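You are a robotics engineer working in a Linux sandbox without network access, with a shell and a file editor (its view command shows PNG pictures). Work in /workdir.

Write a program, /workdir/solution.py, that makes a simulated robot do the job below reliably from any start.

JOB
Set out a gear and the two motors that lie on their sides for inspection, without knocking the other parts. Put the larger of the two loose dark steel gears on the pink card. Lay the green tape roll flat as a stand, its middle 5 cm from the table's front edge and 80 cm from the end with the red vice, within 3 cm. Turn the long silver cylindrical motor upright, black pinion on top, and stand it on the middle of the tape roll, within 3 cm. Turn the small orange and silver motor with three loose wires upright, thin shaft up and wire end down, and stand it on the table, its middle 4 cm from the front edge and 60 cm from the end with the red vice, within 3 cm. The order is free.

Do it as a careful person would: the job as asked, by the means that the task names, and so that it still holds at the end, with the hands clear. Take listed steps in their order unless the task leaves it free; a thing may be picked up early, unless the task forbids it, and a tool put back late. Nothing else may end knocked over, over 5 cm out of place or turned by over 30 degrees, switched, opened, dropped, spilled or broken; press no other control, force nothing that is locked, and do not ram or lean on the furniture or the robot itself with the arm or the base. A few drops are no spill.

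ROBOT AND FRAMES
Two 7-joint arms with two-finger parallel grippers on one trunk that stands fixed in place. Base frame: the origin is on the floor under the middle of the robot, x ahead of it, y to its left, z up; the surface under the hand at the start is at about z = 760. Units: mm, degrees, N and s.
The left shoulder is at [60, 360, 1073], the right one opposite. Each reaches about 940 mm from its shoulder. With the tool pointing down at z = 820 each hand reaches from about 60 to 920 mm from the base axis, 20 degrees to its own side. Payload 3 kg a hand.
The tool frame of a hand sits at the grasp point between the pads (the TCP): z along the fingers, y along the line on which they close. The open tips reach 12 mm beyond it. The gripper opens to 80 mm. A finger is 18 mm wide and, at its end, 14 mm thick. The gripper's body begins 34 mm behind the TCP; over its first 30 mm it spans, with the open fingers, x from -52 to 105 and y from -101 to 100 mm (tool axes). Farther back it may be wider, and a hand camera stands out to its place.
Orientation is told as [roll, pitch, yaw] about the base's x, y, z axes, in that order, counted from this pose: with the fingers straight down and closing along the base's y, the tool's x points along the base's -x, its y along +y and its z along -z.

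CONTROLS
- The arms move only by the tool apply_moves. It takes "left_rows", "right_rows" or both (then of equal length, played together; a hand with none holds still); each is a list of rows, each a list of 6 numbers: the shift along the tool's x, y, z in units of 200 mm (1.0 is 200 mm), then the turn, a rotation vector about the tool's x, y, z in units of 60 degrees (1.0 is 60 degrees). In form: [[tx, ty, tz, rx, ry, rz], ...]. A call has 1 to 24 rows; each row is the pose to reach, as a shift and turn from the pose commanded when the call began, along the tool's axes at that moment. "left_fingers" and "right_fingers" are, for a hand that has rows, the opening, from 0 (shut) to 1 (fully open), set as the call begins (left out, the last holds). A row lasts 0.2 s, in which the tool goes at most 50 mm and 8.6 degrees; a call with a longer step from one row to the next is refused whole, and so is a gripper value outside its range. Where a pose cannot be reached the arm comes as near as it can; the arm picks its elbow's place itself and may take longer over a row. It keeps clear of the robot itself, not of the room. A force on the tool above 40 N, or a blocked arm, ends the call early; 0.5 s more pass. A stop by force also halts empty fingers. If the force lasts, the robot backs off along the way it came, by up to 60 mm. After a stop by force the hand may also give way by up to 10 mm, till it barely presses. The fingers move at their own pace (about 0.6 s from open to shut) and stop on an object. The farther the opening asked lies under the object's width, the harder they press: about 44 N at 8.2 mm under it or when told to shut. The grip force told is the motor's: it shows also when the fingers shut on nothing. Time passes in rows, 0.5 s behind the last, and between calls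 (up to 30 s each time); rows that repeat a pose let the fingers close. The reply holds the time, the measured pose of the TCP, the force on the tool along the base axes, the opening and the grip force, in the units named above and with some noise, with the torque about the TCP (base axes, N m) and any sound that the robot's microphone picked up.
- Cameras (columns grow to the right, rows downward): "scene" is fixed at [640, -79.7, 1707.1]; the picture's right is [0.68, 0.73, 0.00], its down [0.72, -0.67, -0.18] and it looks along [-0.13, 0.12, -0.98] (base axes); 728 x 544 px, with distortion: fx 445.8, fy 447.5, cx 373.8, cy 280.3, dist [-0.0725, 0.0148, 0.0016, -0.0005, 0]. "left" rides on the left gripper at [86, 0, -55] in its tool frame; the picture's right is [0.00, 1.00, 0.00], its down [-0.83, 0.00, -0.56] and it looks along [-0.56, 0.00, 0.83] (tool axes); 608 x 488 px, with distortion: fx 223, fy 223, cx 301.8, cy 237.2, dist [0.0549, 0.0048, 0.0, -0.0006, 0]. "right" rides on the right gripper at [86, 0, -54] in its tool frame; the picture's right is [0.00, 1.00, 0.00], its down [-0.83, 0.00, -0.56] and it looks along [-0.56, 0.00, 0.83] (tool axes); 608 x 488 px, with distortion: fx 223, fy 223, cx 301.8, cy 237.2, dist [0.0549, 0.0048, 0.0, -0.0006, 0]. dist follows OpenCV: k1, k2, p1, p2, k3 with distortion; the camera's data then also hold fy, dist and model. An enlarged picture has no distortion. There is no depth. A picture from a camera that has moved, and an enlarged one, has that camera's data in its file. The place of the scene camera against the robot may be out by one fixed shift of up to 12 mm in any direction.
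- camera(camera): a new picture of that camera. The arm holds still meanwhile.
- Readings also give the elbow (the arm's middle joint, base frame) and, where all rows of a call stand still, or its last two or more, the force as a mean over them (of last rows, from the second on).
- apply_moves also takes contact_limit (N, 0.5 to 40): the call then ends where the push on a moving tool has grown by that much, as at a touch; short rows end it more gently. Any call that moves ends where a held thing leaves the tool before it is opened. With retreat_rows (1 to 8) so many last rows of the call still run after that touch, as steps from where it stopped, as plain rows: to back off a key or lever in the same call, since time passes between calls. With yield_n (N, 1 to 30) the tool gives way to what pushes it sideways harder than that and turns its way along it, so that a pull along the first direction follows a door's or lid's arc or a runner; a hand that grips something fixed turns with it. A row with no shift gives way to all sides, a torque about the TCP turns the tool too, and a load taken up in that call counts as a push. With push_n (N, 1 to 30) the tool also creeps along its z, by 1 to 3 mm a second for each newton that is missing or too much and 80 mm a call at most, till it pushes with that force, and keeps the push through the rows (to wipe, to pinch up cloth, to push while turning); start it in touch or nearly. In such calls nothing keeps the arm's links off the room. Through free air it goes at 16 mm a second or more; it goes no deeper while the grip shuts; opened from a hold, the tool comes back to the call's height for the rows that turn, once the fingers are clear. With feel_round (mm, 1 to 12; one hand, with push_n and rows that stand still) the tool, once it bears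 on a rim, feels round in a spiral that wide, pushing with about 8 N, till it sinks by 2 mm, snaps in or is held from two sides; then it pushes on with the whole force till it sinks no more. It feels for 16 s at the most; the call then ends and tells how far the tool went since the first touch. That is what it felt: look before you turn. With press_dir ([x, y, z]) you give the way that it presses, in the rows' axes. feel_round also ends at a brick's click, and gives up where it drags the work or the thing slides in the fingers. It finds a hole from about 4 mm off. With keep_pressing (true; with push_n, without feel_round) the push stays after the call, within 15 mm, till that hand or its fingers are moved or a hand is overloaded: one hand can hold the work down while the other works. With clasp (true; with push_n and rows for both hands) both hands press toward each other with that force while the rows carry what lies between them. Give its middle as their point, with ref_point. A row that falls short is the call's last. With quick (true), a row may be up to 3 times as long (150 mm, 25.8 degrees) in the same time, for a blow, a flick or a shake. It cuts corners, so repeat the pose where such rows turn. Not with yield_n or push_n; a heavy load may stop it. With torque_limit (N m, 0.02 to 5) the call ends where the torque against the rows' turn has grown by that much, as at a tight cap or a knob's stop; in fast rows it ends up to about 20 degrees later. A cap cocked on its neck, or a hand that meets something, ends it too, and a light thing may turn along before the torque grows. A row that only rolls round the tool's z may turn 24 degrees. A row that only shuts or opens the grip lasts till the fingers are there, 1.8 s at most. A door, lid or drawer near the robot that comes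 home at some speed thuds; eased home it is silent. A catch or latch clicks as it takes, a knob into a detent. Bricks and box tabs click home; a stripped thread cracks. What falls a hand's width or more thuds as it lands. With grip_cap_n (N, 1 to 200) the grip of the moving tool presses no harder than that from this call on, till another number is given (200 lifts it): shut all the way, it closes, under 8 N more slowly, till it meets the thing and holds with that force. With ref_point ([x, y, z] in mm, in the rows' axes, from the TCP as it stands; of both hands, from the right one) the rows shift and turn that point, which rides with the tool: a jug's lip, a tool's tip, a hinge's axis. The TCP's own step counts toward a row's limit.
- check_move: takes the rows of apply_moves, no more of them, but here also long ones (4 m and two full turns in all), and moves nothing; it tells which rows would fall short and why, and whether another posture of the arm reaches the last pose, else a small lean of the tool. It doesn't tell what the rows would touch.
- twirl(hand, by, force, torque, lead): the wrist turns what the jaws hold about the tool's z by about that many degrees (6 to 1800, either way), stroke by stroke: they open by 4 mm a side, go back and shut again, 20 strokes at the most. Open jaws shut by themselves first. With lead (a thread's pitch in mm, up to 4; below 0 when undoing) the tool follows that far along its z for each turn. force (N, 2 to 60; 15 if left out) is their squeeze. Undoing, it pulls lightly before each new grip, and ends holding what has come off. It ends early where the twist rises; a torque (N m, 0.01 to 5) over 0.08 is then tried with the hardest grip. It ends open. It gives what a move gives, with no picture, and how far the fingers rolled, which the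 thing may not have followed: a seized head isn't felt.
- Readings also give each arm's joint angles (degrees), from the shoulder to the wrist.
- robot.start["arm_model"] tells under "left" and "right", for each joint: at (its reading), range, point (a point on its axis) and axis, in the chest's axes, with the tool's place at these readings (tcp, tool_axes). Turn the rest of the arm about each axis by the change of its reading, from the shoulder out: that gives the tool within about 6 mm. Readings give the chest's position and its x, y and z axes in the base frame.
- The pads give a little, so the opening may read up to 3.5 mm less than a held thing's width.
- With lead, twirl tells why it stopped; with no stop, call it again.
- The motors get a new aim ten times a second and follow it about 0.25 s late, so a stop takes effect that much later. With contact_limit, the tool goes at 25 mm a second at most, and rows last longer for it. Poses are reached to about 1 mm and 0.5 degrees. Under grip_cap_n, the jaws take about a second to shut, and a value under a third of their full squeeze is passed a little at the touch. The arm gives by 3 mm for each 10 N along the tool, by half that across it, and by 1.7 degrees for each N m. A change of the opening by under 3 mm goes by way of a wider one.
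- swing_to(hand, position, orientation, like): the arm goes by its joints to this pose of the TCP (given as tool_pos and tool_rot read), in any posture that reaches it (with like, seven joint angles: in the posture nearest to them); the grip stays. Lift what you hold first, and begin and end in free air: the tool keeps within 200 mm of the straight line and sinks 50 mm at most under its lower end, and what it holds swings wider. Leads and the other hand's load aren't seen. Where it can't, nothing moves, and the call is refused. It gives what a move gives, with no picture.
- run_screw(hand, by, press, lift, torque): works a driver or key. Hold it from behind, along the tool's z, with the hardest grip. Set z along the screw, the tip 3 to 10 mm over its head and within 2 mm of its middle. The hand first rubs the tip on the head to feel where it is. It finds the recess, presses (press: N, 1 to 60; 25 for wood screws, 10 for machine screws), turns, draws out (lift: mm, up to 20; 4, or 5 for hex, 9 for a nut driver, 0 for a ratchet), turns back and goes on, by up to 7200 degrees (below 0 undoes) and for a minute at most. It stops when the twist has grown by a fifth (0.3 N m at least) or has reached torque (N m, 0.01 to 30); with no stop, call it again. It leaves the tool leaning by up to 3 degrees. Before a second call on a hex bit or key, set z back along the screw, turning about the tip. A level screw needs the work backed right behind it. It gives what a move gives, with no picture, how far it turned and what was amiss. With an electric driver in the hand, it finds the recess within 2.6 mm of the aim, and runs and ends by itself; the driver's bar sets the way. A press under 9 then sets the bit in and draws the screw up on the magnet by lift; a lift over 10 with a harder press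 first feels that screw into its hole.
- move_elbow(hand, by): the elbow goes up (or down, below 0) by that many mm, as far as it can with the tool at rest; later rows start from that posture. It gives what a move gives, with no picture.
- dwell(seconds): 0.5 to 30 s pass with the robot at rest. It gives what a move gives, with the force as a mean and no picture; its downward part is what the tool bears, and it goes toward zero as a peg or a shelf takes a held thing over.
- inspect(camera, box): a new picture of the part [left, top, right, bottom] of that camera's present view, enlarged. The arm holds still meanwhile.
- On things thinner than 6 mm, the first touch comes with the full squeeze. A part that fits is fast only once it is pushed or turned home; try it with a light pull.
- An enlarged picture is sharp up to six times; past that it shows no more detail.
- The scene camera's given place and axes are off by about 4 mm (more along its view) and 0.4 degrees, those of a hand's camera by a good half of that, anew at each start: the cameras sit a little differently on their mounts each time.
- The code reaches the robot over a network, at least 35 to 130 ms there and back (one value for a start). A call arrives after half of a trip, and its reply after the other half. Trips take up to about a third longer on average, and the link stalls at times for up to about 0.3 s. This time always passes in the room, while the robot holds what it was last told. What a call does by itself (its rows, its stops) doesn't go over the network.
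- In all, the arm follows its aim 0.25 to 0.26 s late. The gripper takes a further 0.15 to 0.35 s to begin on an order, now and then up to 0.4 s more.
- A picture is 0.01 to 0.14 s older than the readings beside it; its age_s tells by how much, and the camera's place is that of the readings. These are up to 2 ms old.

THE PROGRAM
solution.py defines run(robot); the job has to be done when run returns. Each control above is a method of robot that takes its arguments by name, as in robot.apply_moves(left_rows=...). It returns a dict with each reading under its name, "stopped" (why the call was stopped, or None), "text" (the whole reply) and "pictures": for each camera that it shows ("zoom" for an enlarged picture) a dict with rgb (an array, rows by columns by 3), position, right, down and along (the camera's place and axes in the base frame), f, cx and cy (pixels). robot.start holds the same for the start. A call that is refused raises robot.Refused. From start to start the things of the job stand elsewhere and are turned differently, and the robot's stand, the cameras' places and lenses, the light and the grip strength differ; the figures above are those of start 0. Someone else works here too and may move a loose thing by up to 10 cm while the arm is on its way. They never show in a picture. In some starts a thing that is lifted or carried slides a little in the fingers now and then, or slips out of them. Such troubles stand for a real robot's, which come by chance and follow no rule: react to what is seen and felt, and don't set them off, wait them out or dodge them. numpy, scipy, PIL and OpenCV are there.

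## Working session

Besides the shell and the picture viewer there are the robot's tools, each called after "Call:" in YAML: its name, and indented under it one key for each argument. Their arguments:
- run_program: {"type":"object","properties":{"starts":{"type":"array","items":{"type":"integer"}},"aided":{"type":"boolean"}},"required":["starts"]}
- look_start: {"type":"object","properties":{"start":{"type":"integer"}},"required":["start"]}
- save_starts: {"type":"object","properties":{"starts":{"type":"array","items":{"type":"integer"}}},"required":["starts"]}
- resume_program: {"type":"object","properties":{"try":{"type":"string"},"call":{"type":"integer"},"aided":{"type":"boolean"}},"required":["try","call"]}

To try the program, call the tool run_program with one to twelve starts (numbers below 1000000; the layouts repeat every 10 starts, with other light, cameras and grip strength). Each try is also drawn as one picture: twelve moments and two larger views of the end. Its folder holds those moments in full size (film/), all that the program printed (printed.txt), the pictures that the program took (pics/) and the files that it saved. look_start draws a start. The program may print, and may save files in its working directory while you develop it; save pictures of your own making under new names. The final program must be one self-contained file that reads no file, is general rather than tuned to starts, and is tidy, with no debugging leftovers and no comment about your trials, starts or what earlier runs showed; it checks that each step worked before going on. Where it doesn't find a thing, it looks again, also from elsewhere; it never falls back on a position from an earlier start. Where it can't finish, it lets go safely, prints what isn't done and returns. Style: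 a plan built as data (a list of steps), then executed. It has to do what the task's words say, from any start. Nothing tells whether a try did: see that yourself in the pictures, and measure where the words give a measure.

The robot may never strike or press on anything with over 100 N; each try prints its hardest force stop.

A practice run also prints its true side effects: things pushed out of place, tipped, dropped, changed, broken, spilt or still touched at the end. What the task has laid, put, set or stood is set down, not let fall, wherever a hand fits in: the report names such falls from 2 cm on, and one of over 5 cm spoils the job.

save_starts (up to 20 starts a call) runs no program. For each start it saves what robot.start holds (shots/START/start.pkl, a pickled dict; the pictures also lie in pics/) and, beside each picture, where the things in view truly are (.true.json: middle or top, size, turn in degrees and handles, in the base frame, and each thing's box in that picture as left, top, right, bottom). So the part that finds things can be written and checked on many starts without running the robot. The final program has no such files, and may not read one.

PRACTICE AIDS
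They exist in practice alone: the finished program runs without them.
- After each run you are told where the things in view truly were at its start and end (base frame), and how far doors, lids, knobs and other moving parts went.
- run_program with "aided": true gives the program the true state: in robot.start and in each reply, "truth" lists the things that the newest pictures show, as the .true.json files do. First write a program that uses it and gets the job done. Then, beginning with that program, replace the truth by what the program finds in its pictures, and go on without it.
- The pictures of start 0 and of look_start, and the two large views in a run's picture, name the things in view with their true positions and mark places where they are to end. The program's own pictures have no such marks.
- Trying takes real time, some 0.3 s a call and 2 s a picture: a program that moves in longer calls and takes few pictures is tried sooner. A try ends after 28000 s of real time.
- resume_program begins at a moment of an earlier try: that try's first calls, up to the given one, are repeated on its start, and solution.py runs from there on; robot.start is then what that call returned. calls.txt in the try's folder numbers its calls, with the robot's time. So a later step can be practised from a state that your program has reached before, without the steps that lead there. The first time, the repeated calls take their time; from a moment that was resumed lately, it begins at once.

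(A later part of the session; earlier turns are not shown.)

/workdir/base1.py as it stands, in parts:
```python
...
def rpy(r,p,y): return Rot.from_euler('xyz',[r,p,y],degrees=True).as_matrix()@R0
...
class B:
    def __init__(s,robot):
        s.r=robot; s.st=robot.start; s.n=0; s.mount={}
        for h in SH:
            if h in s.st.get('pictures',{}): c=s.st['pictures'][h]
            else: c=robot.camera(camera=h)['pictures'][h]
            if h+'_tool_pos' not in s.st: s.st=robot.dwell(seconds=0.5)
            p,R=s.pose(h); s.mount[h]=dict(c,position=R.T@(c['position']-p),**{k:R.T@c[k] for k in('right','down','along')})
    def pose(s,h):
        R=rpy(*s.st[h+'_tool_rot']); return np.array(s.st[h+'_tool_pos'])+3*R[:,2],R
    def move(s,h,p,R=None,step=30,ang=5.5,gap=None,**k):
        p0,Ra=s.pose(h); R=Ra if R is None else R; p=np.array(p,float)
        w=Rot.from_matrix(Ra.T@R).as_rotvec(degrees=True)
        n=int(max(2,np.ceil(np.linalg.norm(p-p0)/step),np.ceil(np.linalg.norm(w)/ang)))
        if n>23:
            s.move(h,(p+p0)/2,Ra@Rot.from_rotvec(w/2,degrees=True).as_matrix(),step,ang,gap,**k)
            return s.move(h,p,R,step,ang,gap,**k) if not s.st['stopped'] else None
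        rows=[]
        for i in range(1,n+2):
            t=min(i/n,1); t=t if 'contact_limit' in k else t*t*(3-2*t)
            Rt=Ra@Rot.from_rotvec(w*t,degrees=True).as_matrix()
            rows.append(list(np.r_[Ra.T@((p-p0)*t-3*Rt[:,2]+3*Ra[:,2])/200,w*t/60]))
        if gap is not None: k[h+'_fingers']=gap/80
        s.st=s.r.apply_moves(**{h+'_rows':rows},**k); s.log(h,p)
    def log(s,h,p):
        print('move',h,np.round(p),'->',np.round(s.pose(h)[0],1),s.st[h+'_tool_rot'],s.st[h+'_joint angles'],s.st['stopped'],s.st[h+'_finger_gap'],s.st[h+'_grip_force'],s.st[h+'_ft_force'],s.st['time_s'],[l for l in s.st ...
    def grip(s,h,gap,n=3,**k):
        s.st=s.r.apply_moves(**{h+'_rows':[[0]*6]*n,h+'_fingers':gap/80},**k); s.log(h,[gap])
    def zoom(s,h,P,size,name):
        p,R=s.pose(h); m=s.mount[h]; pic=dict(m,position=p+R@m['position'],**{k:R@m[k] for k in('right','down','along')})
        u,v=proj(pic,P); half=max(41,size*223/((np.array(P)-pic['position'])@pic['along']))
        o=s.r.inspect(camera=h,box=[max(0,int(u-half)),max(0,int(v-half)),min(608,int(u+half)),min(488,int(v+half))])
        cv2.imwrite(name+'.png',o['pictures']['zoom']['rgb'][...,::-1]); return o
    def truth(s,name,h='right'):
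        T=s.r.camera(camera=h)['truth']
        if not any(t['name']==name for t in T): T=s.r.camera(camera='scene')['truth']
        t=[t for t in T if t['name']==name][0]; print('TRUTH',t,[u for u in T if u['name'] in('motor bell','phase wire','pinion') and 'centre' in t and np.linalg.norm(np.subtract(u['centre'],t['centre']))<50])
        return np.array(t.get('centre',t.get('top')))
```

Call:
run_program:
  starts: [2]
  aided: true

```text
start 2: the program ran to its end; ended at 78 s after 50 calls; force stops 0; side effects: none; picture: runs/005_start2/film.png
truly, at the start (base frame, mm): large spur gear middle [557.0, 165.0, 768.0], turned -47.0 degrees; index card middle [778.0, 70.0, 760.0], turned -85.0 degrees; insulating tape middle [666.0, -231.0, 769.0], turned -173.0 degrees; table front strip top [630.0, -200.0, 760.0], turned -90.0 degrees; brushed motor middle [824.0, -81.0, 779.0], turned 91.0 degrees; brushless motor middle [855.0, -18.0, 775.0], turned 177.0 degrees; rubber stamp middle [820.0, 230.0, 794.0], turned -90.0 degrees; vice jaw middle [500.0, 590.0, 830.0], slid to 0.0 (shut 0.0, open 80.0); parts scale tare button middle [934.0, 345.0, 779.0], slid to -0.0 (shut 0.0, open 2.0)
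truly, at the end (base frame, mm): large spur gear middle [557.0, 165.0, 768.0], turned -47.0 degrees; index card middle [778.0, 70.0, 760.0], turned -85.0 degrees; insulating tape middle [666.0, -231.0, 769.0], turned -173.0 degrees; table front strip top [630.0, -200.0, 760.0], turned -90.0 degrees; brushed motor middle [824.0, -81.0, 779.0], turned 91.0 degrees; brushless motor middle [855.0, -18.0, 775.0], turned 177.0 degrees; five-way motor plug middle [812.0, -216.0, 764.0], turned -13.0 degrees; motor lead middle [817.0, -244.0, 766.0]; hollow-ended pulley middle [838.0, -201.0, 790.0], turned to 0.0 degrees (shut 0.0, open 360.0); ferrite-lead round stepper motor middle [840.0, -201.0, 770.0], turned -91.0 degrees; pinion middle [843.0, -279.0, 790.0], turned to -0.0 degrees (shut 0.0, open 360.0); brass-pinion round stepper motor middle [842.0, -278.0, 771.0], turned -146.0 degrees; motor lead middle [871.0, -195.0, 771.0]; ferrite clip middle [892.0, -185.0, 767.0], turned -38.0 degrees; motor lead middle [886.0, -138.0, 771.0]; black-faced round stepper motor middle [891.0, -288.0, 768.0], turned -160.0 degrees
truly, parts that move: vice jaw slides from 0 (shut) to 80 (open) mm: 0 at the start, 0 to 0 on the way, 0 at the end; parts scale tare button slides from 0 (shut) to 2 (open) mm: -0 at the start, -0 to -0 on the way, -0 at the end; pinion turns from 0 (shut) to 360 (open) degrees: -0 at the start, -0 to -0 on the way, -0 at the end; hollow-ended pulley turns from 0 (shut) to 360 (open) degrees: 0 at the start, 0 to 0 on the way, 0 at the end; pinion turns from 0 (shut) to 360 (open) degrees: -0 at the start, -0 to -0 on the way, -0 at the end; pinion turns from 0 (shut) to 360 (open) degrees: -0 at the start, -0 to -0 on the way, -0 at the end
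-0.1, 0.14, 0.08] None 34.2
[0.5 0.  0. ] 2 0 {} err [ 1.  -0.6  0.5] [0.0, 0.0, 0.0] [-0.2, -0.3, -0.3] None None 35.2
[0. 1. 0.] 2 0 {} err [-0.2  0.3 -0.7] [0.0, 0.0, 0.0] [-1.1, 1.1, 0.1] None None 36.2
[ 0.  0. -2.] 2 0 {} err [ 0.8 -0.4  0.3] [0.0, 0.0, 0.0] [-0.1, -0.9, -0.9] None None 37.1
[ 0.  0. -2.] 2 0 {} err [0.  0.3 0. ] [0.0, 0.0, 0.0] [0.4, 0.1, -0.6] None None 38.1
[0. 0. 5.] 2 0 {} err [ 0.7 -0.2 -0.2] [0.0, 0.0, 0.0] [0.5, 0.3, 0.3] None None 39.1
[  0.   0. -10.] 4 0 {} err [-0.1  0.1 -1.1] [0.0, 0.0, 0.0] [0.3, 0.3, -0.2] None None 40.5
[ 0.  0. 10.] 4 3 {} err [ 0.1  0.1 -0.1] [0.0, 0.0, 0.0] [-0.8, -0.5, 0.2] [-0.1, 0.34, -0.1] None 42.4
[  0.   0. -10.] 10 0 {'contact_limit': 3} err [-0.2  0.3  0. ] [0.0, 0.0, 0.0] [0.4, 1.2, -0.5] None None 45.0
[30.  0.  0.] 8 0 {} err [-0.8  0.4 -1.4] [0.0, 0.0, 0.0] [-0.6, -1.0, 0.6] None None 47.2
[0. 0. 0.] 2 0 {} err [-0.9  0.5 -1.2] [0.0, 0.0, 0.0] [-0.6, -0.8, 0.2] [-0.16, -0.27, -0.26] None 48.2
[0. 0. 0.] 2 0 {} err [-0.9  0.5 -1.3] [0.0, 0.0, 0.0] [0.0, 0.2, -0.1] [0.04, -0.08, -0.03] None 49.1
[0.5 0.  0. ] 2 0 {} err [ 0.3 -0.1  0. ] [0.0, 0.0, 0.0] [0.4, 0.0, -0.4] None None 50.1
[0. 1. 0.] 2 0 {} err [-0.3  0.1 -0.3] [0.0, 0.0, 0.0] [-0.2, 0.8, 0.1] None None 51.1
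[ 0.  0. -2.] 2 0 {} err [-0.4  0.2  0.6] [0.0, 0.0, 0.0] [-0.2, 0.4, 0.8] None None 52.0
[ 0.  0. -2.] 2 0 {} err [1.2 0.5 1.5] [0.0, 0.0, 0.0] [-0.7, -1.3, -0.2] None None 53.0
[0. 0. 5.] 2 0 {} err [1.3 0.6 0.3] [0.0, 0.0, 0.0] [0.6, -0.6, 0.6] None None 54.0
[  0.   0. -10.] 4 0 {} err [ 0.3 -0.1  0.2] [0.0, 0.0, 0.0] [-0.4, 0.1, -0.2] None None 55.4
[ 0.  0. 10.] 4 3 {} err [-0.1 -1.   0.4] [0.0, 0.0, 0.0] [-0.5, -0.1, -0.4] [-0.11, 0.13, 0.06] None 57.3
[  0.   0. -10.] 10 0 {'contact_limit': 3} err [-0.5  1.1  0. ] [0.0, 0.0, 0.0] [-0.2, 0.4, 0.9] None None 59.9
[  0.   0. -20.] 20 0 {'contact_limit': 1.5} err [-0.1  0.5 -0.5] [0.0, 0.0, 0.0] [-0.2, -0.7, 0.0] None None 64.5
[ 0.  0. 20.] 4 0 {'contact_limit': 2} err [-0.2 -0.1  0.8] [0.0, 0.0, 0.0] [0.7, -0.1, -0.2] None None 65.9
[  0.   0. -20.] 20 0 {'contact_limit': 1.5} err [-0.9 -0.6 -0.6] [0.0, 0.0, 0.0] [0.2, -0.8, -0.4] None None 70.4
[ 0.  0. 20.] 4 0 {'contact_limit': 2} err [-0.5 -0.4 -0.8] [0.0, 0.0, 0.0] [0.0, -0.3, 0.2] None None 71.8
[  0.   0. -20.] 20 0 {'contact_limit': 1.5} err [ 0.4 -0.5 -0.1] [0.0, 0.0, 0.0] [0.3, -0.1, 0.0] None None 76.4
[ 0.  0. 20.] 4 0 {'contact_limit': 2} err [1.3 0.1 0.2] [0.0, 0.0, 0.0] [0.6, -0.4, 0.3] None None 77.8
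```

```bash
cd /workdir; cut -c1-200 runs/005_start2/printed.txt | head -36
```

```text
[ 100.    0. -200.] 8 0 {} err [-0.2  0.7  0.6] [0.0, 0.1, 0.0] [-0.4, 0.2, 0.2] None None 2.2
[0. 0. 0.] 2 0 {} err [-0.2  0.5 -0.1] [0.0, 0.0, 0.0] [-0.3, 1.2, 1.0] [0.03, -0.09, 0.13] None 3.1
[0. 0. 0.] 2 0 {} err [-0.2  0.5  0. ] [0.0, 0.0, 0.0] [-0.3, -0.3, 0.8] [-0.24, 0.17, 0.25] None 4.3
[0.5 0.  0. ] 2 0 {} err [-0.7  0.5  0. ] [0.0, 0.0, 0.0] [1.4, 1.1, -0.2] None None 5.3
[0. 1. 0.] 2 0 {} err [-0.2  0.3  0. ] [0.0, 0.0, 0.0] [0.4, 0.1, 0.6] None None 6.3
[ 0.  0. -2.] 2 0 {} err [0.1 0.2 0.3] [0.0, 0.0, 0.0] [-0.3, -0.3, 1.4] None None 7.3
[ 0.  0. -2.] 2 0 {} err [0.1 0.3 1.2] [0.0, 0.0, 0.0] [-0.6, 1.1, -0.8] None None 8.2
[0. 0. 5.] 2 0 {} err [0.9 0.5 1.4] [0.0, 0.0, 0.0] [0.4, -0.1, -0.5] None None 9.2
[  0.   0. -10.] 4 0 {} err [-0.6  0.4  0.3] [0.0, 0.0, 0.0] [-0.3, 0.3, 0.4] None None 10.6
[ 0.  0. 10.] 4 3 {} err [-0.2  1.   0.1] [0.0, 0.0, 0.0] [-0.9, 0.0, 0.4] [-0.01, -0.22, 0.25] None 12.6
[  0.   0. -10.] 10 0 {'contact_limit': 3} err [-0.8  0.5 -0.3] [0.0, 0.0, 0.0] [-0.2, -1.1, -0.6] None None 15.2
[ 0. 50.  0.] 8 0 {} err [0.7 0.4 0.5] [0.0, 0.0, 0.0] [-0.8, 1.5, 0.5] None None 17.3
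[0. 0. 0.] 2 0 {} err [0.7 0.2 0.1] [0.0, 0.0, 0.0] [-0.3, -0.1, 0.2] [-0.07, -0.05, -0.04] None 18.3
[0. 0. 0.] 2 0 {} err [0.7 0.2 0.2] [0.0, 0.0, 0.0] [-0.8, 0.5, 1.0] [0.09, -0.16, -0.06] None 19.3
[0.5 0.  0. ] 2 0 {} err [0.2 0.2 0.2] [0.0, 0.0, 0.0] [0.3, -0.7, -1.0] None None 20.2
[0. 1. 0.] 2 0 {} err [-0.1  0.5  0.3] [0.0, 0.0, 0.0] [0.0, -0.4, -0.5] None None 21.2
[ 0.  0. -2.] 2 0 {} err [-0.1  0.5 -0.1] [0.0, 0.0, 0.0] [0.5, 0.9, -0.6] None None 22.2
[ 0.  0. -2.] 2 0 {} err [-0.5 -0.3  0.6] [0.0, 0.0, 0.0] [0.3, -0.2, -0.3] None None 23.2
[0. 0. 5.] 2 0 {} err [-0.7 -0.3 -0.6] [0.0, 0.0, 0.0] [-0.3, 0.4, -0.5] None None 24.2
[  0.   0. -10.] 4 0 {} err [ 0.1 -0.1 -0.4] [0.0, 0.0, 0.0] [0.2, -0.3, -0.2] None None 25.6
[ 0.  0. 10.] 4 3 {} err [-0.4  1.4 -1. ] [0.0, 0.0, 0.0] [-0.2, -0.4, -0.4] [0.27, 0.0, 0.1] None 27.5
[  0.   0. -10.] 10 0 {'contact_limit': 3} err [-1.1  0.   0. ] [0.0, 0.0, 0.0] [0.0, -0.7, -0.4] None None 30.1
[  0.   0. -30.] 8 0 {} err [ 1.6 -0.6  0.5] [0.0, 0.0, 0.0] [0.8, -0.2, -0.9] None None 32.3
[0. 0. 0.] 2 0 {} err [ 1.5 -0.6  0.5] [0.0, 0.0, 0.0] [-0.1, 0.0, -0.5] [0.16, -0.02, 0.46] None 33.2
[0. 0. 0.] 2 0 {} err [ 1.5 -0.6  0.5] [0.0, 0.0, 0.0] [0.2, -0.1, 0.3] [-0.1, 0.14, 0.08] None 34.2
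[0.5 0.  0. ] 2 0 {} err [ 1.  -0.6  0.5] [0.0, 0.0, 0.0] [-0.2, -0.3, -0.3] None None 35.2
[0. 1. 0.] 2 0 {} err [-0.2  0.3 -0.7] [0.0, 0.0, 0.0] [-1.1, 1.1, 0.1] None None 36.2
[ 0.  0. -2.] 2 0 {} err [ 0.8 -0.4  0.3] [0.0, 0.0, 0.0] [-0.1, -0.9, -0.9] None None 37.1
[ 0.  0. -2.] 2 0 {} err [0.  0.3 0. ] [0.0, 0.0, 0.0] [0.4, 0.1, -0.6] None None 38.1
[0. 0. 5.] 2 0 {} err [ 0.7 -0.2 -0.2] [0.0, 0.0, 0.0] [0.5, 0.3, 0.3] None None 39.1
[  0.   0. -10.] 4 0 {} err [-0.1  0.1 -1.1] [0.0, 0.0, 0.0] [0.3, 0.3, -0.2] None None 40.5
[ 0.  0. 10.] 4 3 {} err [ 0.1  0.1 -0.1] [0.0, 0.0, 0.0] [-0.8, -0.5, 0.2] [-0.1, 0.34, -0.1] None 42.4
[  0.   0. -10.] 10 0 {'contact_limit': 3} err [-0.2  0.3  0. ] [0.0, 0.0, 0.0] [0.4, 1.2, -0.5] None None 45.0
[30.  0.  0.] 8 0 {} err [-0.8  0.4 -1.4] [0.0, 0.0, 0.0] [-0.6, -1.0, 0.6] None None 47.2
[0. 0. 0.] 2 0 {} err [-0.9  0.5 -1.2] [0.0, 0.0, 0.0] [-0.6, -0.8, 0.2] [-0.16, -0.27, -0.26] None 48.2
[0. 0. 0.] 2 0 {} err [-0.9  0.5 -1.3] [0.0, 0.0, 0.0] [0.0, 0.2, -0.1] [0.04, -0.08, -0.03] None 49.1
```

```bash
cd /workdir; python3 - <<'E'
s=open('base1.py').read()
s=s.replace("s.n=0; s.mount={}","s.n=0; s.mount={}; s.cmd={}")
s=s.replace("p,R=s.pose(h); s.mount[h]","p,R=s.pose(h); s.cmd[h]=(p,R); s.mount[h]")
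s=s.replace("p0,Ra=s.pose(h); R=Ra","p0,Ra=s.cmd[h]; R=Ra")
s=s.replace("""s.st=s.r.apply_moves(**{h+'_rows':rows},**k); s.log(h,p)""","""s.st=s.r.apply_moves(**{h+'_rows':rows},**k); s.log(h,p)
        m=s.pose(h)
        if s.st['stopped'] and "row's line" in s.st['stopped']:
            u=(p-p0)/np.linalg.norm(p-p0); s.cmd[h]=(p0+u*((m[0]-p0)@u),R)
        elif s.st['stopped'] or np.linalg.norm(m[0]-p)>6: s.cmd[h]=m
        else: s.cmd[h]=(p,R)""")
s=s.replace("s.st['stopped'],s.st[h+'_finger_gap']","s.st[h+'_finger_gap']").replace("[l for l in s.st['text']","[l[:90] for l in s.st['text']").replace("'chest','time_s'","'chest','stops so','time_s'")
s=s.replace("print('TRUTH',t,[u for u in T if u['name'] in('motor bell','phase wire','pinion')","print('TRUTH',list(t.values()),[(u['centre'],u.get('axis'),u.get('now')) for u in T if u['name'] in('motor bell','phase wire','pinion')")
open('base1.py','w').write(s)
E
cat base1.py > solution.py; cat >> solution.py <<'E'
def run(robot):
    b=B(robot)
    X,Y=500,680
    def pick(h,p,R,gap,**k):
        b.move(h,p+90*UP,R,gap=gap); b.move(h,p-35*R[:,2],R); b.move(h,p-5*R[:,2],R,step=5,contact_limit=3);b.move(h,p,R,step=1,contact_limit=2); b.grip(h,0,**k)
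    def put(h,p,R,gap):
        b.move(h,p+8*UP,R); b.move(h,p-8*UP,R,step=0.8,contact_limit=2); b.grip(h,gap)
    def back(h,R):
        b.move(h,b.cmd[h][0]-45*R[:,2],R); b.move(h,b.cmd[h][0]+50*UP,R)
    h='left'
    k=np.array([609.7,60+20,775.5]); R=rpy(0,45,88)
    b.move(h,[560,250,950],R); pick(h,k,R,50); b.truth('brushless motor',h); b.zoom(h,k,50,'k_held')
    b.move(h,k+30*UP); b.truth('brushless motor',h)
    G=np.array([X+40,Y-600,760+22.])
    b.move(h,G+25*UP,rpy(0,10,0)); b.truth('brushless motor',h);R=rpy(0,-45,0); b.move(h,G+25*UP,R); b.truth('brushless motor',h); b.zoom(h,G+25*UP,50,'k_up')
    put(h,G,R,55); b.truth('brushless motor',h); b.zoom(h,G,50,'k_set'); back(h,R); b.truth('brushless motor',h);b.zoom(h,G,50,'k_after')
    b.move(h,[520,200,950],rpy(0,0,0)); b.move(h,[550,120,880],rpy(0,-25,-90))
    h='right'
    m=np.array([630.,-331,779]); R=rpy(0,45,1); pick(h,m,R,58); b.truth('brushed motor'); b.zoom(h,m,50,'m_held')
    b.move(h,m+30*UP); R=rpy(0,-45,0); T=np.array([550,-120,779+28.])
    b.move(h,T+[0,-100,20],R); b.truth('brushed motor')
    for i,off in enumerate(([0,0,0],[0,3,0],[4,0,0],[0,6,0],[8,0,0],[0,12,0])):
        b.move(h,T+off+15*UP)
        if i==0: b.zoom(h,T,55,'m_over'); b.zoom('left',T,55,'m_over_l')
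        put(h,T+off,R,60); b.truth('brushed motor'); b.truth('insulating tape'); b.zoom('left',T,50,'m_set%d'%i)
        if i<5: b.grip(h,0); b.move(h,T+off+15*UP)
    back(h,R)
E
```

```text
(no output)
```

Call:
resume_program:
  try: "004_start2"
  call: 60
  aided: true

```text
start 2: the program crashed; ended at 881 s after 1013 calls; force stops 8, the hardest at 52 N; side effects: none; picture: runs/006_start2/film.png
truly, at the start (base frame, mm): large spur gear middle [557.0, 165.0, 768.0], turned -47.0 degrees; index card middle [778.0, 70.0, 760.0], turned -85.0 degrees; insulating tape middle [666.0, -231.0, 769.0], turned -173.0 degrees; table front strip top [630.0, -200.0, 760.0], turned -90.0 degrees; brushed motor middle [824.0, -81.0, 779.0], turned 91.0 degrees; brushless motor middle [855.0, -18.0, 775.0], turned 177.0 degrees; rubber stamp middle [820.0, 230.0, 794.0], turned -90.0 degrees; vice jaw middle [500.0, 590.0, 830.0], slid to 0.0 (shut 0.0, open 80.0); parts scale tare button middle [934.0, 345.0, 779.0], slid to -0.0 (shut 0.0, open 2.0)
truly, at the end (base frame, mm): large spur gear middle [780.0, 70.0, 768.0], turned -47.0 degrees; index card middle [778.0, 70.0, 760.0], turned -85.0 degrees; insulating tape middle [550.0, -120.0, 769.0], turned -173.0 degrees; table front strip top [630.0, -200.0, 760.0], turned -90.0 degrees; brushed motor middle [629.0, -331.0, 779.0], turned 91.0 degrees; brushless motor middle [609.0, 62.0, 775.0], turned 178.0 degrees; phase wire middle [571.0, 60.0, 767.0]; phase wire middle [571.0, 65.0, 766.0]; phase wire middle [571.0, 70.0, 765.0]; motor bell middle [610.0, 80.0, 774.0], turned to 0.4 degrees (shut 0.0, open 360.0); rubber stamp middle [820.0, 230.0, 794.0], turned -90.0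 degrees; six-pin plug middle [868.0, -39.0, 764.0], turned -29.0 degrees; motor lead middle [878.0, -23.0, 764.0]; five-way motor plug middle [812.0, -216.0, 764.0], turned -13.0 degrees; hollow-ended pulley middle [838.0, -201.0, 790.0], turned to 0.0 degrees (shut 0.0, open 360.0); ferrite-lead round stepper motor middle [840.0, -201.0, 770.0], turned -91.0 degrees
truly, parts that move: vice jaw slides from 0 (shut) to 80 (open) mm: 0 at the start, 0 to 0 on the way, 0 at the end; parts scale tare button slides from 0 (shut) to 2 (open) mm: -0 at the start, -0 to -0 on the way, -0 at the end; motor bell turns from 0 (shut) to 360 (open) degrees: 0.1 at the start, 0.1 to 0.4 on the way, 0.4 at the end; large flanged pulley turns from 0 (shut) to 360 (open) degrees: 0 at the start, 0 to 0 on the way, 0 at the end; brass gear turns from 0 (shut) to 360 (open) degrees: 0 at the start, 0 to 0 on the way, 0 at the end; hollow-ended pulley turns from 0 (shut) to 360 (open) degrees: 0 at the start, 0 to 0 on the way, 0 at the end; pinion turns from 0 (shut) to 360 (open) degrees: -0 at the start, -0 to -0 on the way, -0 at the end; pinion turns from 0 (shut) to 360 (open) degrees: -0 at the start, -0 to -0 on the way, -0 at the end
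^^^^^^^^^^^^^^^^^^^^^^^^^^^^^^^^^^^^^^^^^^^^^^^^^^^^^^^^^^^^^^^^^^^^^^^^^^^^^^^^^^^^^^^^^^^^^^^^^^^^^^^^^^^^^^^^^^^^^^^^^^^^^^^^^^^^^^^^^^^^^^^^^^^^^^^^^^^^^^^^^^^^^^^^^^^^^^^^^^^^^^^^^^^^^^^^^^^^^^^^^^^^^^^^^^^^^^^^^^^^^^^^^^^^^^^^^^^^^^^^^^^^^^^^^^^^^^^^^^^^^^^^^^^^^^^^^^^^^^^^^^^^^^^^^^^^^^^^^^^^^^
    return array2string(a, max_line_width, precision, suppress_small, ' ', "")
    return _array2string(a, options, separator, prefix)
    return f(self, *args, **kwargs)
    format_function = _get_format_function(data, **options)
    return formatdict['float']()
           ~~~~~~~~~~~~~~~~~~~^^
    'float': lambda: FloatingFormat(
                     ~~~~~~~~~~~~~~^
        data, precision, floatmode, suppress, sign, legacy=legacy),
        ^^^^^^^^^^^^^^^^^^^^^^^^^^^^^^^^^^^^^^^^^^^^^^^^^^^^^^^^^^
    self.fillFormat(data)
    ~~~~~~~~~~~~~~~^^^^^^
    max_val = np.max(abs_non_zero)
    return _wrapreduction(a, np.maximum, 'max', axis, None, out,
                          keepdims=keepdims, initial=initial, where=where)
RecursionError: maximum recursion depth exceeded
```

```bash
cd /workdir; cut -c1-260 runs/006_start2/printed.txt | head -30
```

```text
move left [560. 250. 950.] -> [560.4 250.1 950.4] [0.0, 44.8, 87.8] [2.0, 7.6, -2.1, 131.5, 55.7, 59.0, 49.7] 70.4 0.1 [-0.7, -0.2, -0.5] 89.9 []
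move left [610.  80. 866.] -> [579.7 196.9 920.9] [0.3, 44.7, 87.7] [5.3, 14.1, 1.3, 127.4, 59.8, 53.9, 50.4] 50.5 0.7 [-0.7, 0.7, 0.4] 91.2 ['stopped in row 5 (left hand): the force on the tool passed its limit at 40 N (the readings']
move left [611. 105. 800.] -> [587.8 186.8 903.5] [0.7, 44.9, 87.4] [5.8, 17.7, 1.9, 125.1, 60.5, 53.1, 49.6] 50.5 0.7 [-0.2, 2.0, 0.6] 92.4 ['stopped in row 3 (left hand): the force on the tool passed its limit at 40 N (the readings']
move left [599. 135. 841.] -> [588.  185.9 901.9] [0.6, 44.8, 87.6] [5.8, 17.8, 2.0, 125.2, 60.8, 52.7, 49.5] 50.5 0.7 [0.0, 0.9, -1.6] 93.4 ['stopped in row 2 (left hand): the force on the tool changed by as much as was asked; the c']
move left [591. 172. 886.] -> [588.2 186.  902. ] [0.5, 44.8, 87.5] [5.8, 17.8, 2.0, 125.2, 60.8, 52.7, 49.5] 50.5 0.4 [-1.2, 1.0, 0.7] 94.6 ['stopped in row 3 (left hand): the force on the tool changed by as much as was asked (hand ']
move left [0] -> [587.7 185.6 902.4] [0.5, 44.7, 87.7] [5.9, 17.6, 2.0, 125.4, 60.9, 52.5, 49.6] 0.1 20.4 [-0.6, -0.2, -1.1] 96.4 []
TRUTH ['brushless motor', [609.0, 62.0, 775.0], [30.0, 30.0, 8.0], 178.0, 92, [760.0, 790.0]] [([610.0, 80.0, 774.0], [0.03, 1.0, -0.03], 0.4), ([571.0, 60.0, 767.0], None, None), ([571.0, 65.0, 766.0], None, None), ([571.0, 70.0, 765.0], None, None)]
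move left [610.  80. 806.] -> [602.6 159.4 877.9] [0.5, 44.6, 87.7] [7.0, 22.7, 3.7, 121.7, 62.8, 49.9, 49.2] 0.1 19.7 [2.8, -2.9, -0.1] 97.7 ['stopped in row 4 (right hand): the force on the tool passed its limit at 44 N (the reading']
TRUTH ['brushless motor', [609.0, 62.0, 775.0], [30.0, 30.0, 8.0], 178.0, 92, [760.0, 790.0]] [([610.0, 80.0, 774.0], [0.03, 1.0, -0.03], 0.4), ([571.0, 60.0, 767.0], None, None), ([571.0, 65.0, 766.0], None, None), ([571.0, 70.0, 765.0], None, None)]
move left [540.  80. 807.] -> [581.2 134.3 847. ] [-6.8, 28.7, 43.1] [-43.7, 54.1, 63.2, 116.6, -26.1, 48.3, 76.1] 13.7 0.2 [-0.4, -1.3, -1.0] 102.5 ['stopped in row 10 (left hand): the force on the tool passed its limit at 52 N (the reading']
TRUTH ['brushless motor', [609.0, 62.0, 775.0], [30.0, 30.0, 8.0], 178.0, 92, [760.0, 790.0]] [([571.0, 60.0, 767.0], None, None), ([571.0, 65.0, 766.0], None, None), ([610.0, 80.0, 774.0], [0.03, 1.0, -0.03], 0.4), ([571.0, 70.0, 765.0], None, None)]
move left [540.  80. 807.] -> [578.9 128.2 847.7] [-11.9, 13.4, 32.0] [-41.2, 47.1, 61.1, 122.5, -37.6, 38.2, 75.3] 0.0 0.1 [0.0, -1.2, 0.4] 104.5 ['stopped in row 7 (left hand): the force on the tool passed its limit at 41 N (the readings']
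TRUTH ['brushless motor', [609.0, 62.0, 775.0], [30.0, 30.0, 8.0], 178.0, 92, [760.0, 790.0]] [([571.0, 60.0, 767.0], None, None), ([571.0, 65.0, 766.0], None, None), ([571.0, 70.0, 765.0], None, None), ([610.0, 80.0, 774.0], [0.03, 1.0, -0.03], 0.4)]
move left [540.  80. 790.] -> [573.6 116.8 839.4] [-12.9, -3.0, 23.8] [-31.9, 37.9, 51.8, 127.4, -52.5, 25.5, 81.9] 0.0 0.0 [-2.7, 1.3, 4.1] 106.4 ['left hand out of reach, approached as far as the arm can: row 6 (row 6: the arm would meet', 'stopped in row 6 
move left [569. 112. 831.] -> [573.7 117.3 839.5] [-12.7, -4.8, 23.4] [-30.5, 36.7, 50.4, 127.8, -54.4, 24.3, 83.5] 0.0 0.4 [-0.3, 0.3, 0.9] 107.9 ['stopped in row 5 (left hand): the force on the tool changed by as much as was asked (hand ']
move left [55] -> [573.7 117.4 839.8] [-12.6, -5.0, 23.4] [-30.3, 36.5, 50.2, 127.8, -54.6, 24.3, 83.7] 54.8 0.0 [0.2, -0.1, 0.3] 109.9 []
TRUTH ['brushless motor', [609.0, 62.0, 775.0], [30.0, 30.0, 8.0], 178.0, 92, [760.0, 790.0]] [([571.0, 60.0, 767.0], None, None), ([571.0, 65.0, 766.0], None, None), ([571.0, 70.0, 765.0], None, None), ([610.0, 80.0, 774.0], [0.03, 1.0, -0.03], 0.4)]
move left [542. 117. 871.] -> [569.5 125.2 856.6] [-11.1, -20.4, 20.0] [-19.2, 25.8, 38.5, 131.0, -76.5, 17.7, 103.4] 54.8 0.0 [22.3, 7.5, 6.2] 111.6 ['left hand out of reach, approached as far as the arm can: row 5 (row 5: the arm would meet']
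move left [569. 125. 907.] -> [569.5 125.2 856.6] [-11.1, -20.3, 20.0] [-19.2, 25.8, 38.5, 131.0, -76.5, 17.7, 103.4] 54.8 0.2 [22.5, 8.3, 5.7] 112.4 ['left hand out of reach, approached as far as the arm can: row 1 (row 1: the arm would meet']
TRUTH ['brushless motor', [609.0, 62.0, 775.0], [30.0, 30.0, 8.0], 178.0, 92, [760.0, 790.0]] [([571.0, 60.0, 767.0], None, None), ([571.0, 65.0, 766.0], None, None), ([571.0, 70.0, 765.0], None, None), ([610.0, 80.0, 774.0], [0.03, 1.0, -0.03], 0.4)]
move left [520. 200. 950.] -> [552.7 127.4 866. ] [-8.4, -17.9, 15.1] [-23.4, 23.0, 43.3, 134.6, -66.4, 18.5, 90.7] 54.8 0.0 [-0.2, -0.6, 0.2] 113.7 ['stopped in row 3 (right hand): the force on the tool passed its limit at 40 N (the reading']
move left [550. 120. 880.] -> [556.5 127.6 868.2] [-8.5, -18.2, 7.1] [-26.0, 24.3, 44.8, 134.5, -65.3, 16.5, 80.5] 54.8 0.1 [10.5, 1.0, 0.9] 115.2 ['left hand out of reach, approached as far as the arm can: row 5 (row 5: the arm would meet']
move right [ 630. -331.  869.] -> [580.1  19.9 813.6] [-12.0, -43.3, 11.7] [89.4, 54.0, -54.4, 120.7, -32.4, -3.4, 84.7] 57.9 0.1 [-10.5, -1.3, -0.8] 116.5 ['right hand out of reach, approached as far as the arm can: row 1 (row 1: the arm would mee']
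move right [ 655. -331.  804.] -> [580.1  19.9 813.6] [-12.0, -43.3, 11.8] [89.4, 54.0, -54.4, 120.7, -32.4, -3.4, 84.7] 57.9 0.1 [-10.6, -1.2, -1.1] 117.5 ['right hand out of reach, approached as far as the arm can: row 2 (row 2: the arm would mee']
move right [593. -68. 806.] -> [580.1  19.9 813.6] [-12.0, -43.3, 11.8] [89.4, 54.0, -54.4, 120.7, -32.4, -3.4, 84.7] 57.9 0.2 [-11.0, -1.5, -1.7] 118.3 ['right hand out of reach, approached as far as the arm can: row 1 (row 1: the arm would mee']
move right [593. -68. 806.] -> [580.1  19.9 813.6] [-12.0, -43.3, 11.8] [89.4, 54.0, -54.4, 120.7, -32.4, -3.4, 84.7] 57.9 0.1 [-10.0, -1.7, -1.3] 119.1 ['right hand out of reach, approached as far as the arm can: row 1 (row 1: the arm would mee']
move right [593. -68. 806.] -> [580.1  19.9 813.6] [-12.0, -43.3, 11.8] [89.4, 54.0, -54.4, 120.7, -32.4, -3.4, 84.7] 57.9 0.2 [-11.2, -3.1, -1.3] 119.8 ['right hand out of reach, approached as far as the arm can: row 1 (row 1: the arm would mee']
move right [593. -68. 806.] -> [580.1  19.9 813.6] [-12.0, -43.3, 11.8] [89.4, 54.0, -54.4, 120.7, -32.4, -3.4, 84.7] 57.9 0.1 [-11.8, -1.6, -1.9] 120.6 ['right hand out of reach, approached as far as the arm can: row 1 (row 1: the arm would mee']
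move right [593. -68. 806.] -> [580.1  19.9 813.6] [-12.0, -43.3, 11.8] [89.4, 54.0, -54.4, 120.7, -32.4, -3.4, 84.7] 57.9 0.1 [-11.7, -2.0, -1.5] 121.4 ['right hand out of reach, approached as far as the arm can: row 1 (row 1: the arm would mee']
move right [593. -68. 806.] -> [580.1  19.9 813.6] [-12.0, -43.3, 11.8] [89.4, 54.0, -54.4, 120.7, -32.4, -3.4, 84.7] 57.9 0.1 [-11.1, -1.3, -1.5] 122.2 ['right hand out of reach, approached as far as the arm can: row 1 (row 1: the arm would mee']
```

View /workdir/runs/006_start2/film.png

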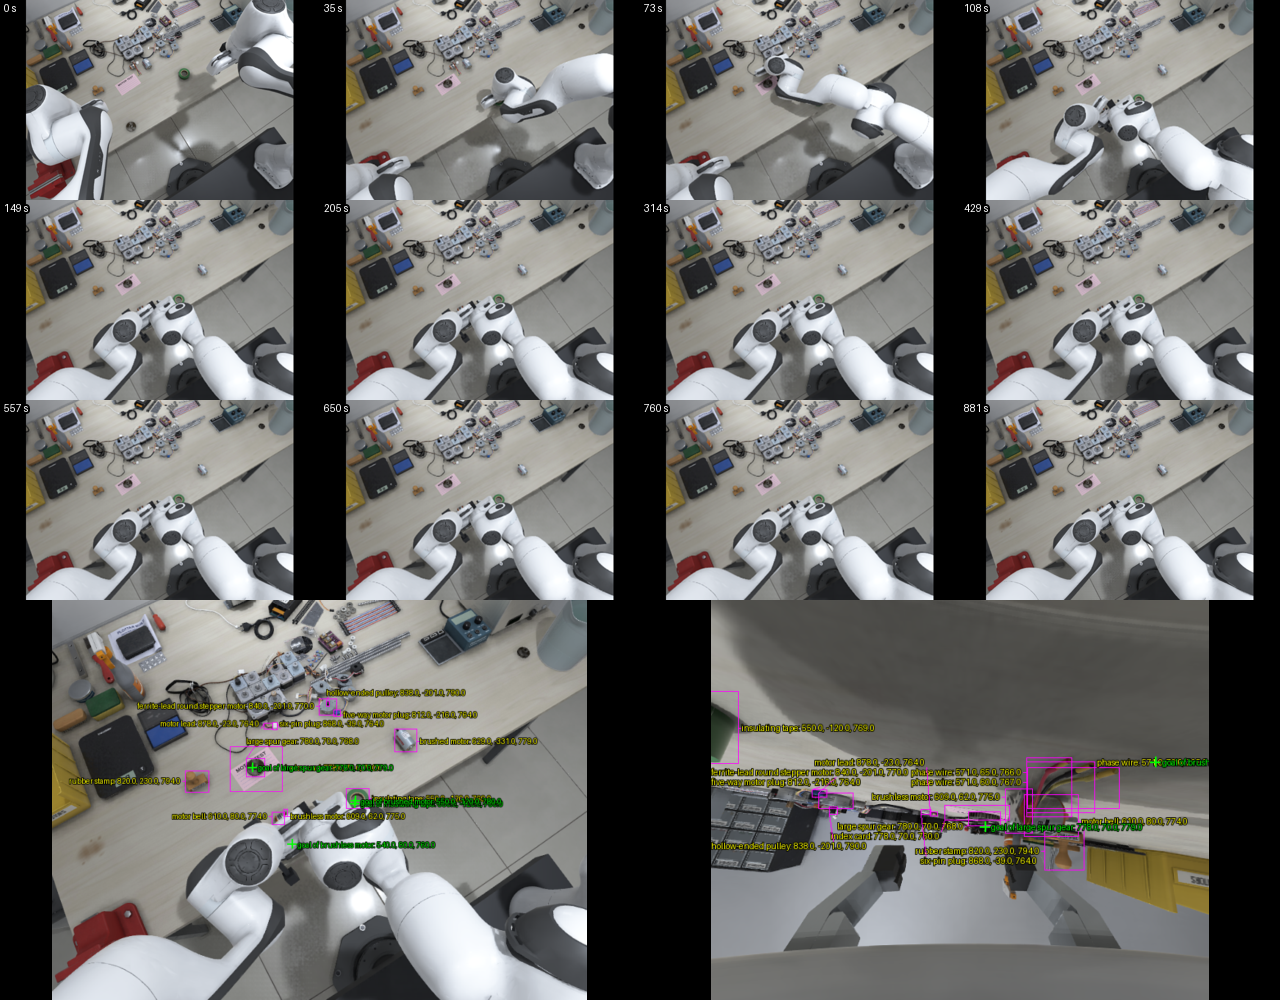

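```bash
cd /workdir; tail -4 runs/004_start2/calls.txt; for f in base1.py solution.py; do sed -i "s/elif s.st\['stopped'\] or np.linalg.norm(m\[0\]-p)>6: s.cmd\[h\]=m/elif s.st['stopped'] or np.linalg.norm(m[0]-p)>6: raise RuntimeError(s.st['text'])/" $f; done; grep -n RuntimeError solution.py
```

```text
59 85.3 s camera
60 85.3 s inspect
61 88.9 s apply_moves
62 89.0 s camera
39:        elif s.st['stopped'] or np.linalg.norm(m[0]-p)>6: raise RuntimeError(s.st['text'])
```

Call:
resume_program:
  try: "004_start2"
  call: 62
  aided: true

```text
start 2: the program ran to its end; ended at 198 s after 93 calls; force stops 0; side effects: none; picture: runs/007_start2/film.png
truly, at the start (base frame, mm): large spur gear middle [557.0, 165.0, 768.0], turned -47.0 degrees; index card middle [778.0, 70.0, 760.0], turned -85.0 degrees; insulating tape middle [666.0, -231.0, 769.0], turned -173.0 degrees; table front strip top [630.0, -200.0, 760.0], turned -90.0 degrees; brushed motor middle [824.0, -81.0, 779.0], turned 91.0 degrees; brushless motor middle [855.0, -18.0, 775.0], turned 177.0 degrees; rubber stamp middle [820.0, 230.0, 794.0], turned -90.0 degrees; vice jaw middle [500.0, 590.0, 830.0], slid to 0.0 (shut 0.0, open 80.0); parts scale tare button middle [934.0, 345.0, 779.0], slid to -0.0 (shut 0.0, open 2.0)
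truly, at the end (base frame, mm): large spur gear middle [780.0, 70.0, 768.0], turned -47.0 degrees; index card middle [778.0, 70.0, 760.0], turned -85.0 degrees; insulating tape middle [543.0, -98.0, 769.0], turned -168.0 degrees; table front strip top [630.0, -200.0, 760.0], turned -90.0 degrees; brushed motor middle [571.0, -145.0, 788.0], turned 7.0 degrees; brushless motor middle [542.0, 76.0, 764.0], turned 88.0 degrees; motor bell middle [542.0, 76.0, 782.0], turned to -0.9 degrees (shut 0.0, open 360.0); phase wire middle [554.0, 114.0, 770.0]; phase wire middle [553.0, 113.0, 765.0]; phase wire middle [551.0, 114.0, 763.0]; pinion middle [585.0, -176.0, 774.0], turned to -0.0 degrees (shut 0.0, open 360.0); rubber stamp middle [820.0, 230.0, 794.0], turned -90.0 degrees; five-way motor plug middle [812.0, -216.0, 764.0], turned -13.0 degrees; hollow-ended pulley middle [838.0, -201.0, 790.0], turned to 0.0 degrees (shut 0.0, open 360.0); motor lead middle [817.0, -244.0, 766.0]; ferrite-lead round stepper motor middle [840.0, -201.0, 770.0], turned -91.0 degrees
truly, parts that move: vice jaw slides from 0 (shut) to 80 (open) mm: 0 at the start, 0 to 0 on the way, 0 at the end; parts scale tare button slides from 0 (shut) to 2 (open) mm: -0 at the start, -0 to -0 on the way, -0 at the end; motor bell turns from 0 (shut) to 360 (open) degrees: 0.4 at the start, -0.9 to 0.4 on the way, -0.9 at the end; vice screw bar turns from 0 (shut) to 200 (open) degrees: 0 at the start, 0 to 0 on the way, 0 at the end; large flanged pulley turns from 0 (shut) to 360 (open) degrees: 0 at the start, 0 to 0 on the way, 0 at the end; pinion turns from 0 (shut) to 360 (open) degrees: -0 at the start, -0 to -0 on the way, -0 at the end; hollow-ended pulley turns from 0 (shut) to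 360 (open) degrees: 0 at the start, 0 to 0 on the way, 0 at the end; brass gear turns from 0 (shut) to 360 (open) degrees: 0 at the start, 0 to 0 on the way, 0 at the end
821.1] [0.2, -45.0, -0.2] [105.7, 68.9, -61.8, 127.1, 133.1, 15.8, -54.4] 37.0 26.2 [0.5, -0.5, -3.0] 183.5 []
move right [ 558. -120.  815.] -> [ 558.7 -119.9  814.6] [0.2, -45.0, -0.2] [105.5, 70.0, -61.3, 126.6, 134.0, 16.1, -54.4] 37.0 26.0 [-0.5, 0.9, -1.6] 184.7 []
move right [ 558. -120.  799.] -> [ 558.9 -119.7  813.2] [0.2, -45.0, -0.2] [105.4, 70.2, -61.2, 126.5, 134.2, 16.1, -54.5] 37.0 26.1 [-0.2, 0.2, -2.1] 186.0 ['stopped in row 4 (right hand): the force on the tool changed by as much as was asked; the ']
move right [60] -> [ 558.9 -119.7  813.2] [0.2, -45.0, -0.2] [105.4, 70.2, -61.2, 126.5, 134.2, 16.1, -54.5] 60.1 0.0 [1.0, -0.2, 0.5] 187.5 []
TRUTH ['brushed motor', [560.0, -115.0, 804.0], [37.0, 37.0, 61.0], 90.0, 0, [774.0, 835.0]] [([560.0, -115.0, 841.0], [0.0, 0.0, 1.0], -0.0)]
TRUTH ['insulating tape', [553.0, -116.0, 769.0], [62.0, 62.0, 19.0], -170.0, 0, [760.0, 779.0]] []
move right [0] -> [ 558.8 -119.5  813.4] [0.2, -45.0, -0.2] [105.5, 70.2, -61.2, 126.5, 134.2, 16.1, -54.5] 37.0 26.3 [0.2, 0.1, 0.1] 189.5 []
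move right [ 558. -120.  822.] -> [ 557.8 -119.5  822.1] [0.2, -45.0, -0.2] [105.9, 68.8, -61.9, 127.2, 133.0, 15.8, -54.3] 37.0 25.7 [0.1, -0.2, -1.7] 190.6 []
move right [ 550. -108.  822.] -> [ 550.7 -107.4  823.6] [0.3, -45.0, -0.2] [106.7, 67.6, -61.1, 126.8, 131.7, 13.7, -53.0] 37.0 26.2 [0.0, -0.3, -3.0] 191.8 []
move right [ 550. -108.  815.] -> [ 550.4 -107.1  818.1] [0.4, -45.1, -0.3] [106.7, 68.6, -60.8, 126.5, 132.7, 14.0, -53.0] 37.0 26.3 [0.7, -0.2, 2.2] 193.0 []
move right [ 550. -108.  799.] -> [ 550.4 -107.2  818.1] [0.3, -45.0, -0.3] [106.7, 68.5, -60.8, 126.5, 132.6, 14.0, -53.0] 37.0 26.3 [0.9, -0.9, 0.8] 194.0 ['stopped in row 2 (right hand): the force on the tool changed by as much as was asked; the ']
move right [60] -> [ 550.4 -107.3  818.1] [0.3, -45.0, -0.3] [106.7, 68.5, -60.8, 126.5, 132.6, 14.0, -53.0] 60.2 0.3 [0.9, -0.3, 0.4] 195.5 []
TRUTH ['brushed motor', [553.0, -113.0, 806.0], [37.0, 37.0, 61.0], 72.0, 17, [769.0, 843.0]] [([559.0, -122.0, 841.0], [0.17, -0.25, 0.95], -0.0)]
TRUTH ['insulating tape', [553.0, -117.0, 769.0], [62.0, 62.0, 19.0], -170.0, 0, [760.0, 779.0]] []
move right [ 518. -108.  850.] -> [ 518.1 -109.   847.6] [0.3, -45.0, -0.3] [112.8, 62.4, -63.3, 132.7, 130.6, 11.6, -53.1] 59.9 0.1 [0.1, 0.5, -0.1] 196.9 []
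move right [ 518. -108.  900.] -> [ 519.2 -107.8  897.5] [0.3, -45.0, -0.2] [114.3, 52.5, -66.9, 134.9, 120.7, 6.7, -51.2] 59.9 0.1 [-0.2, -0.5, -0.6] 198.1 []
```

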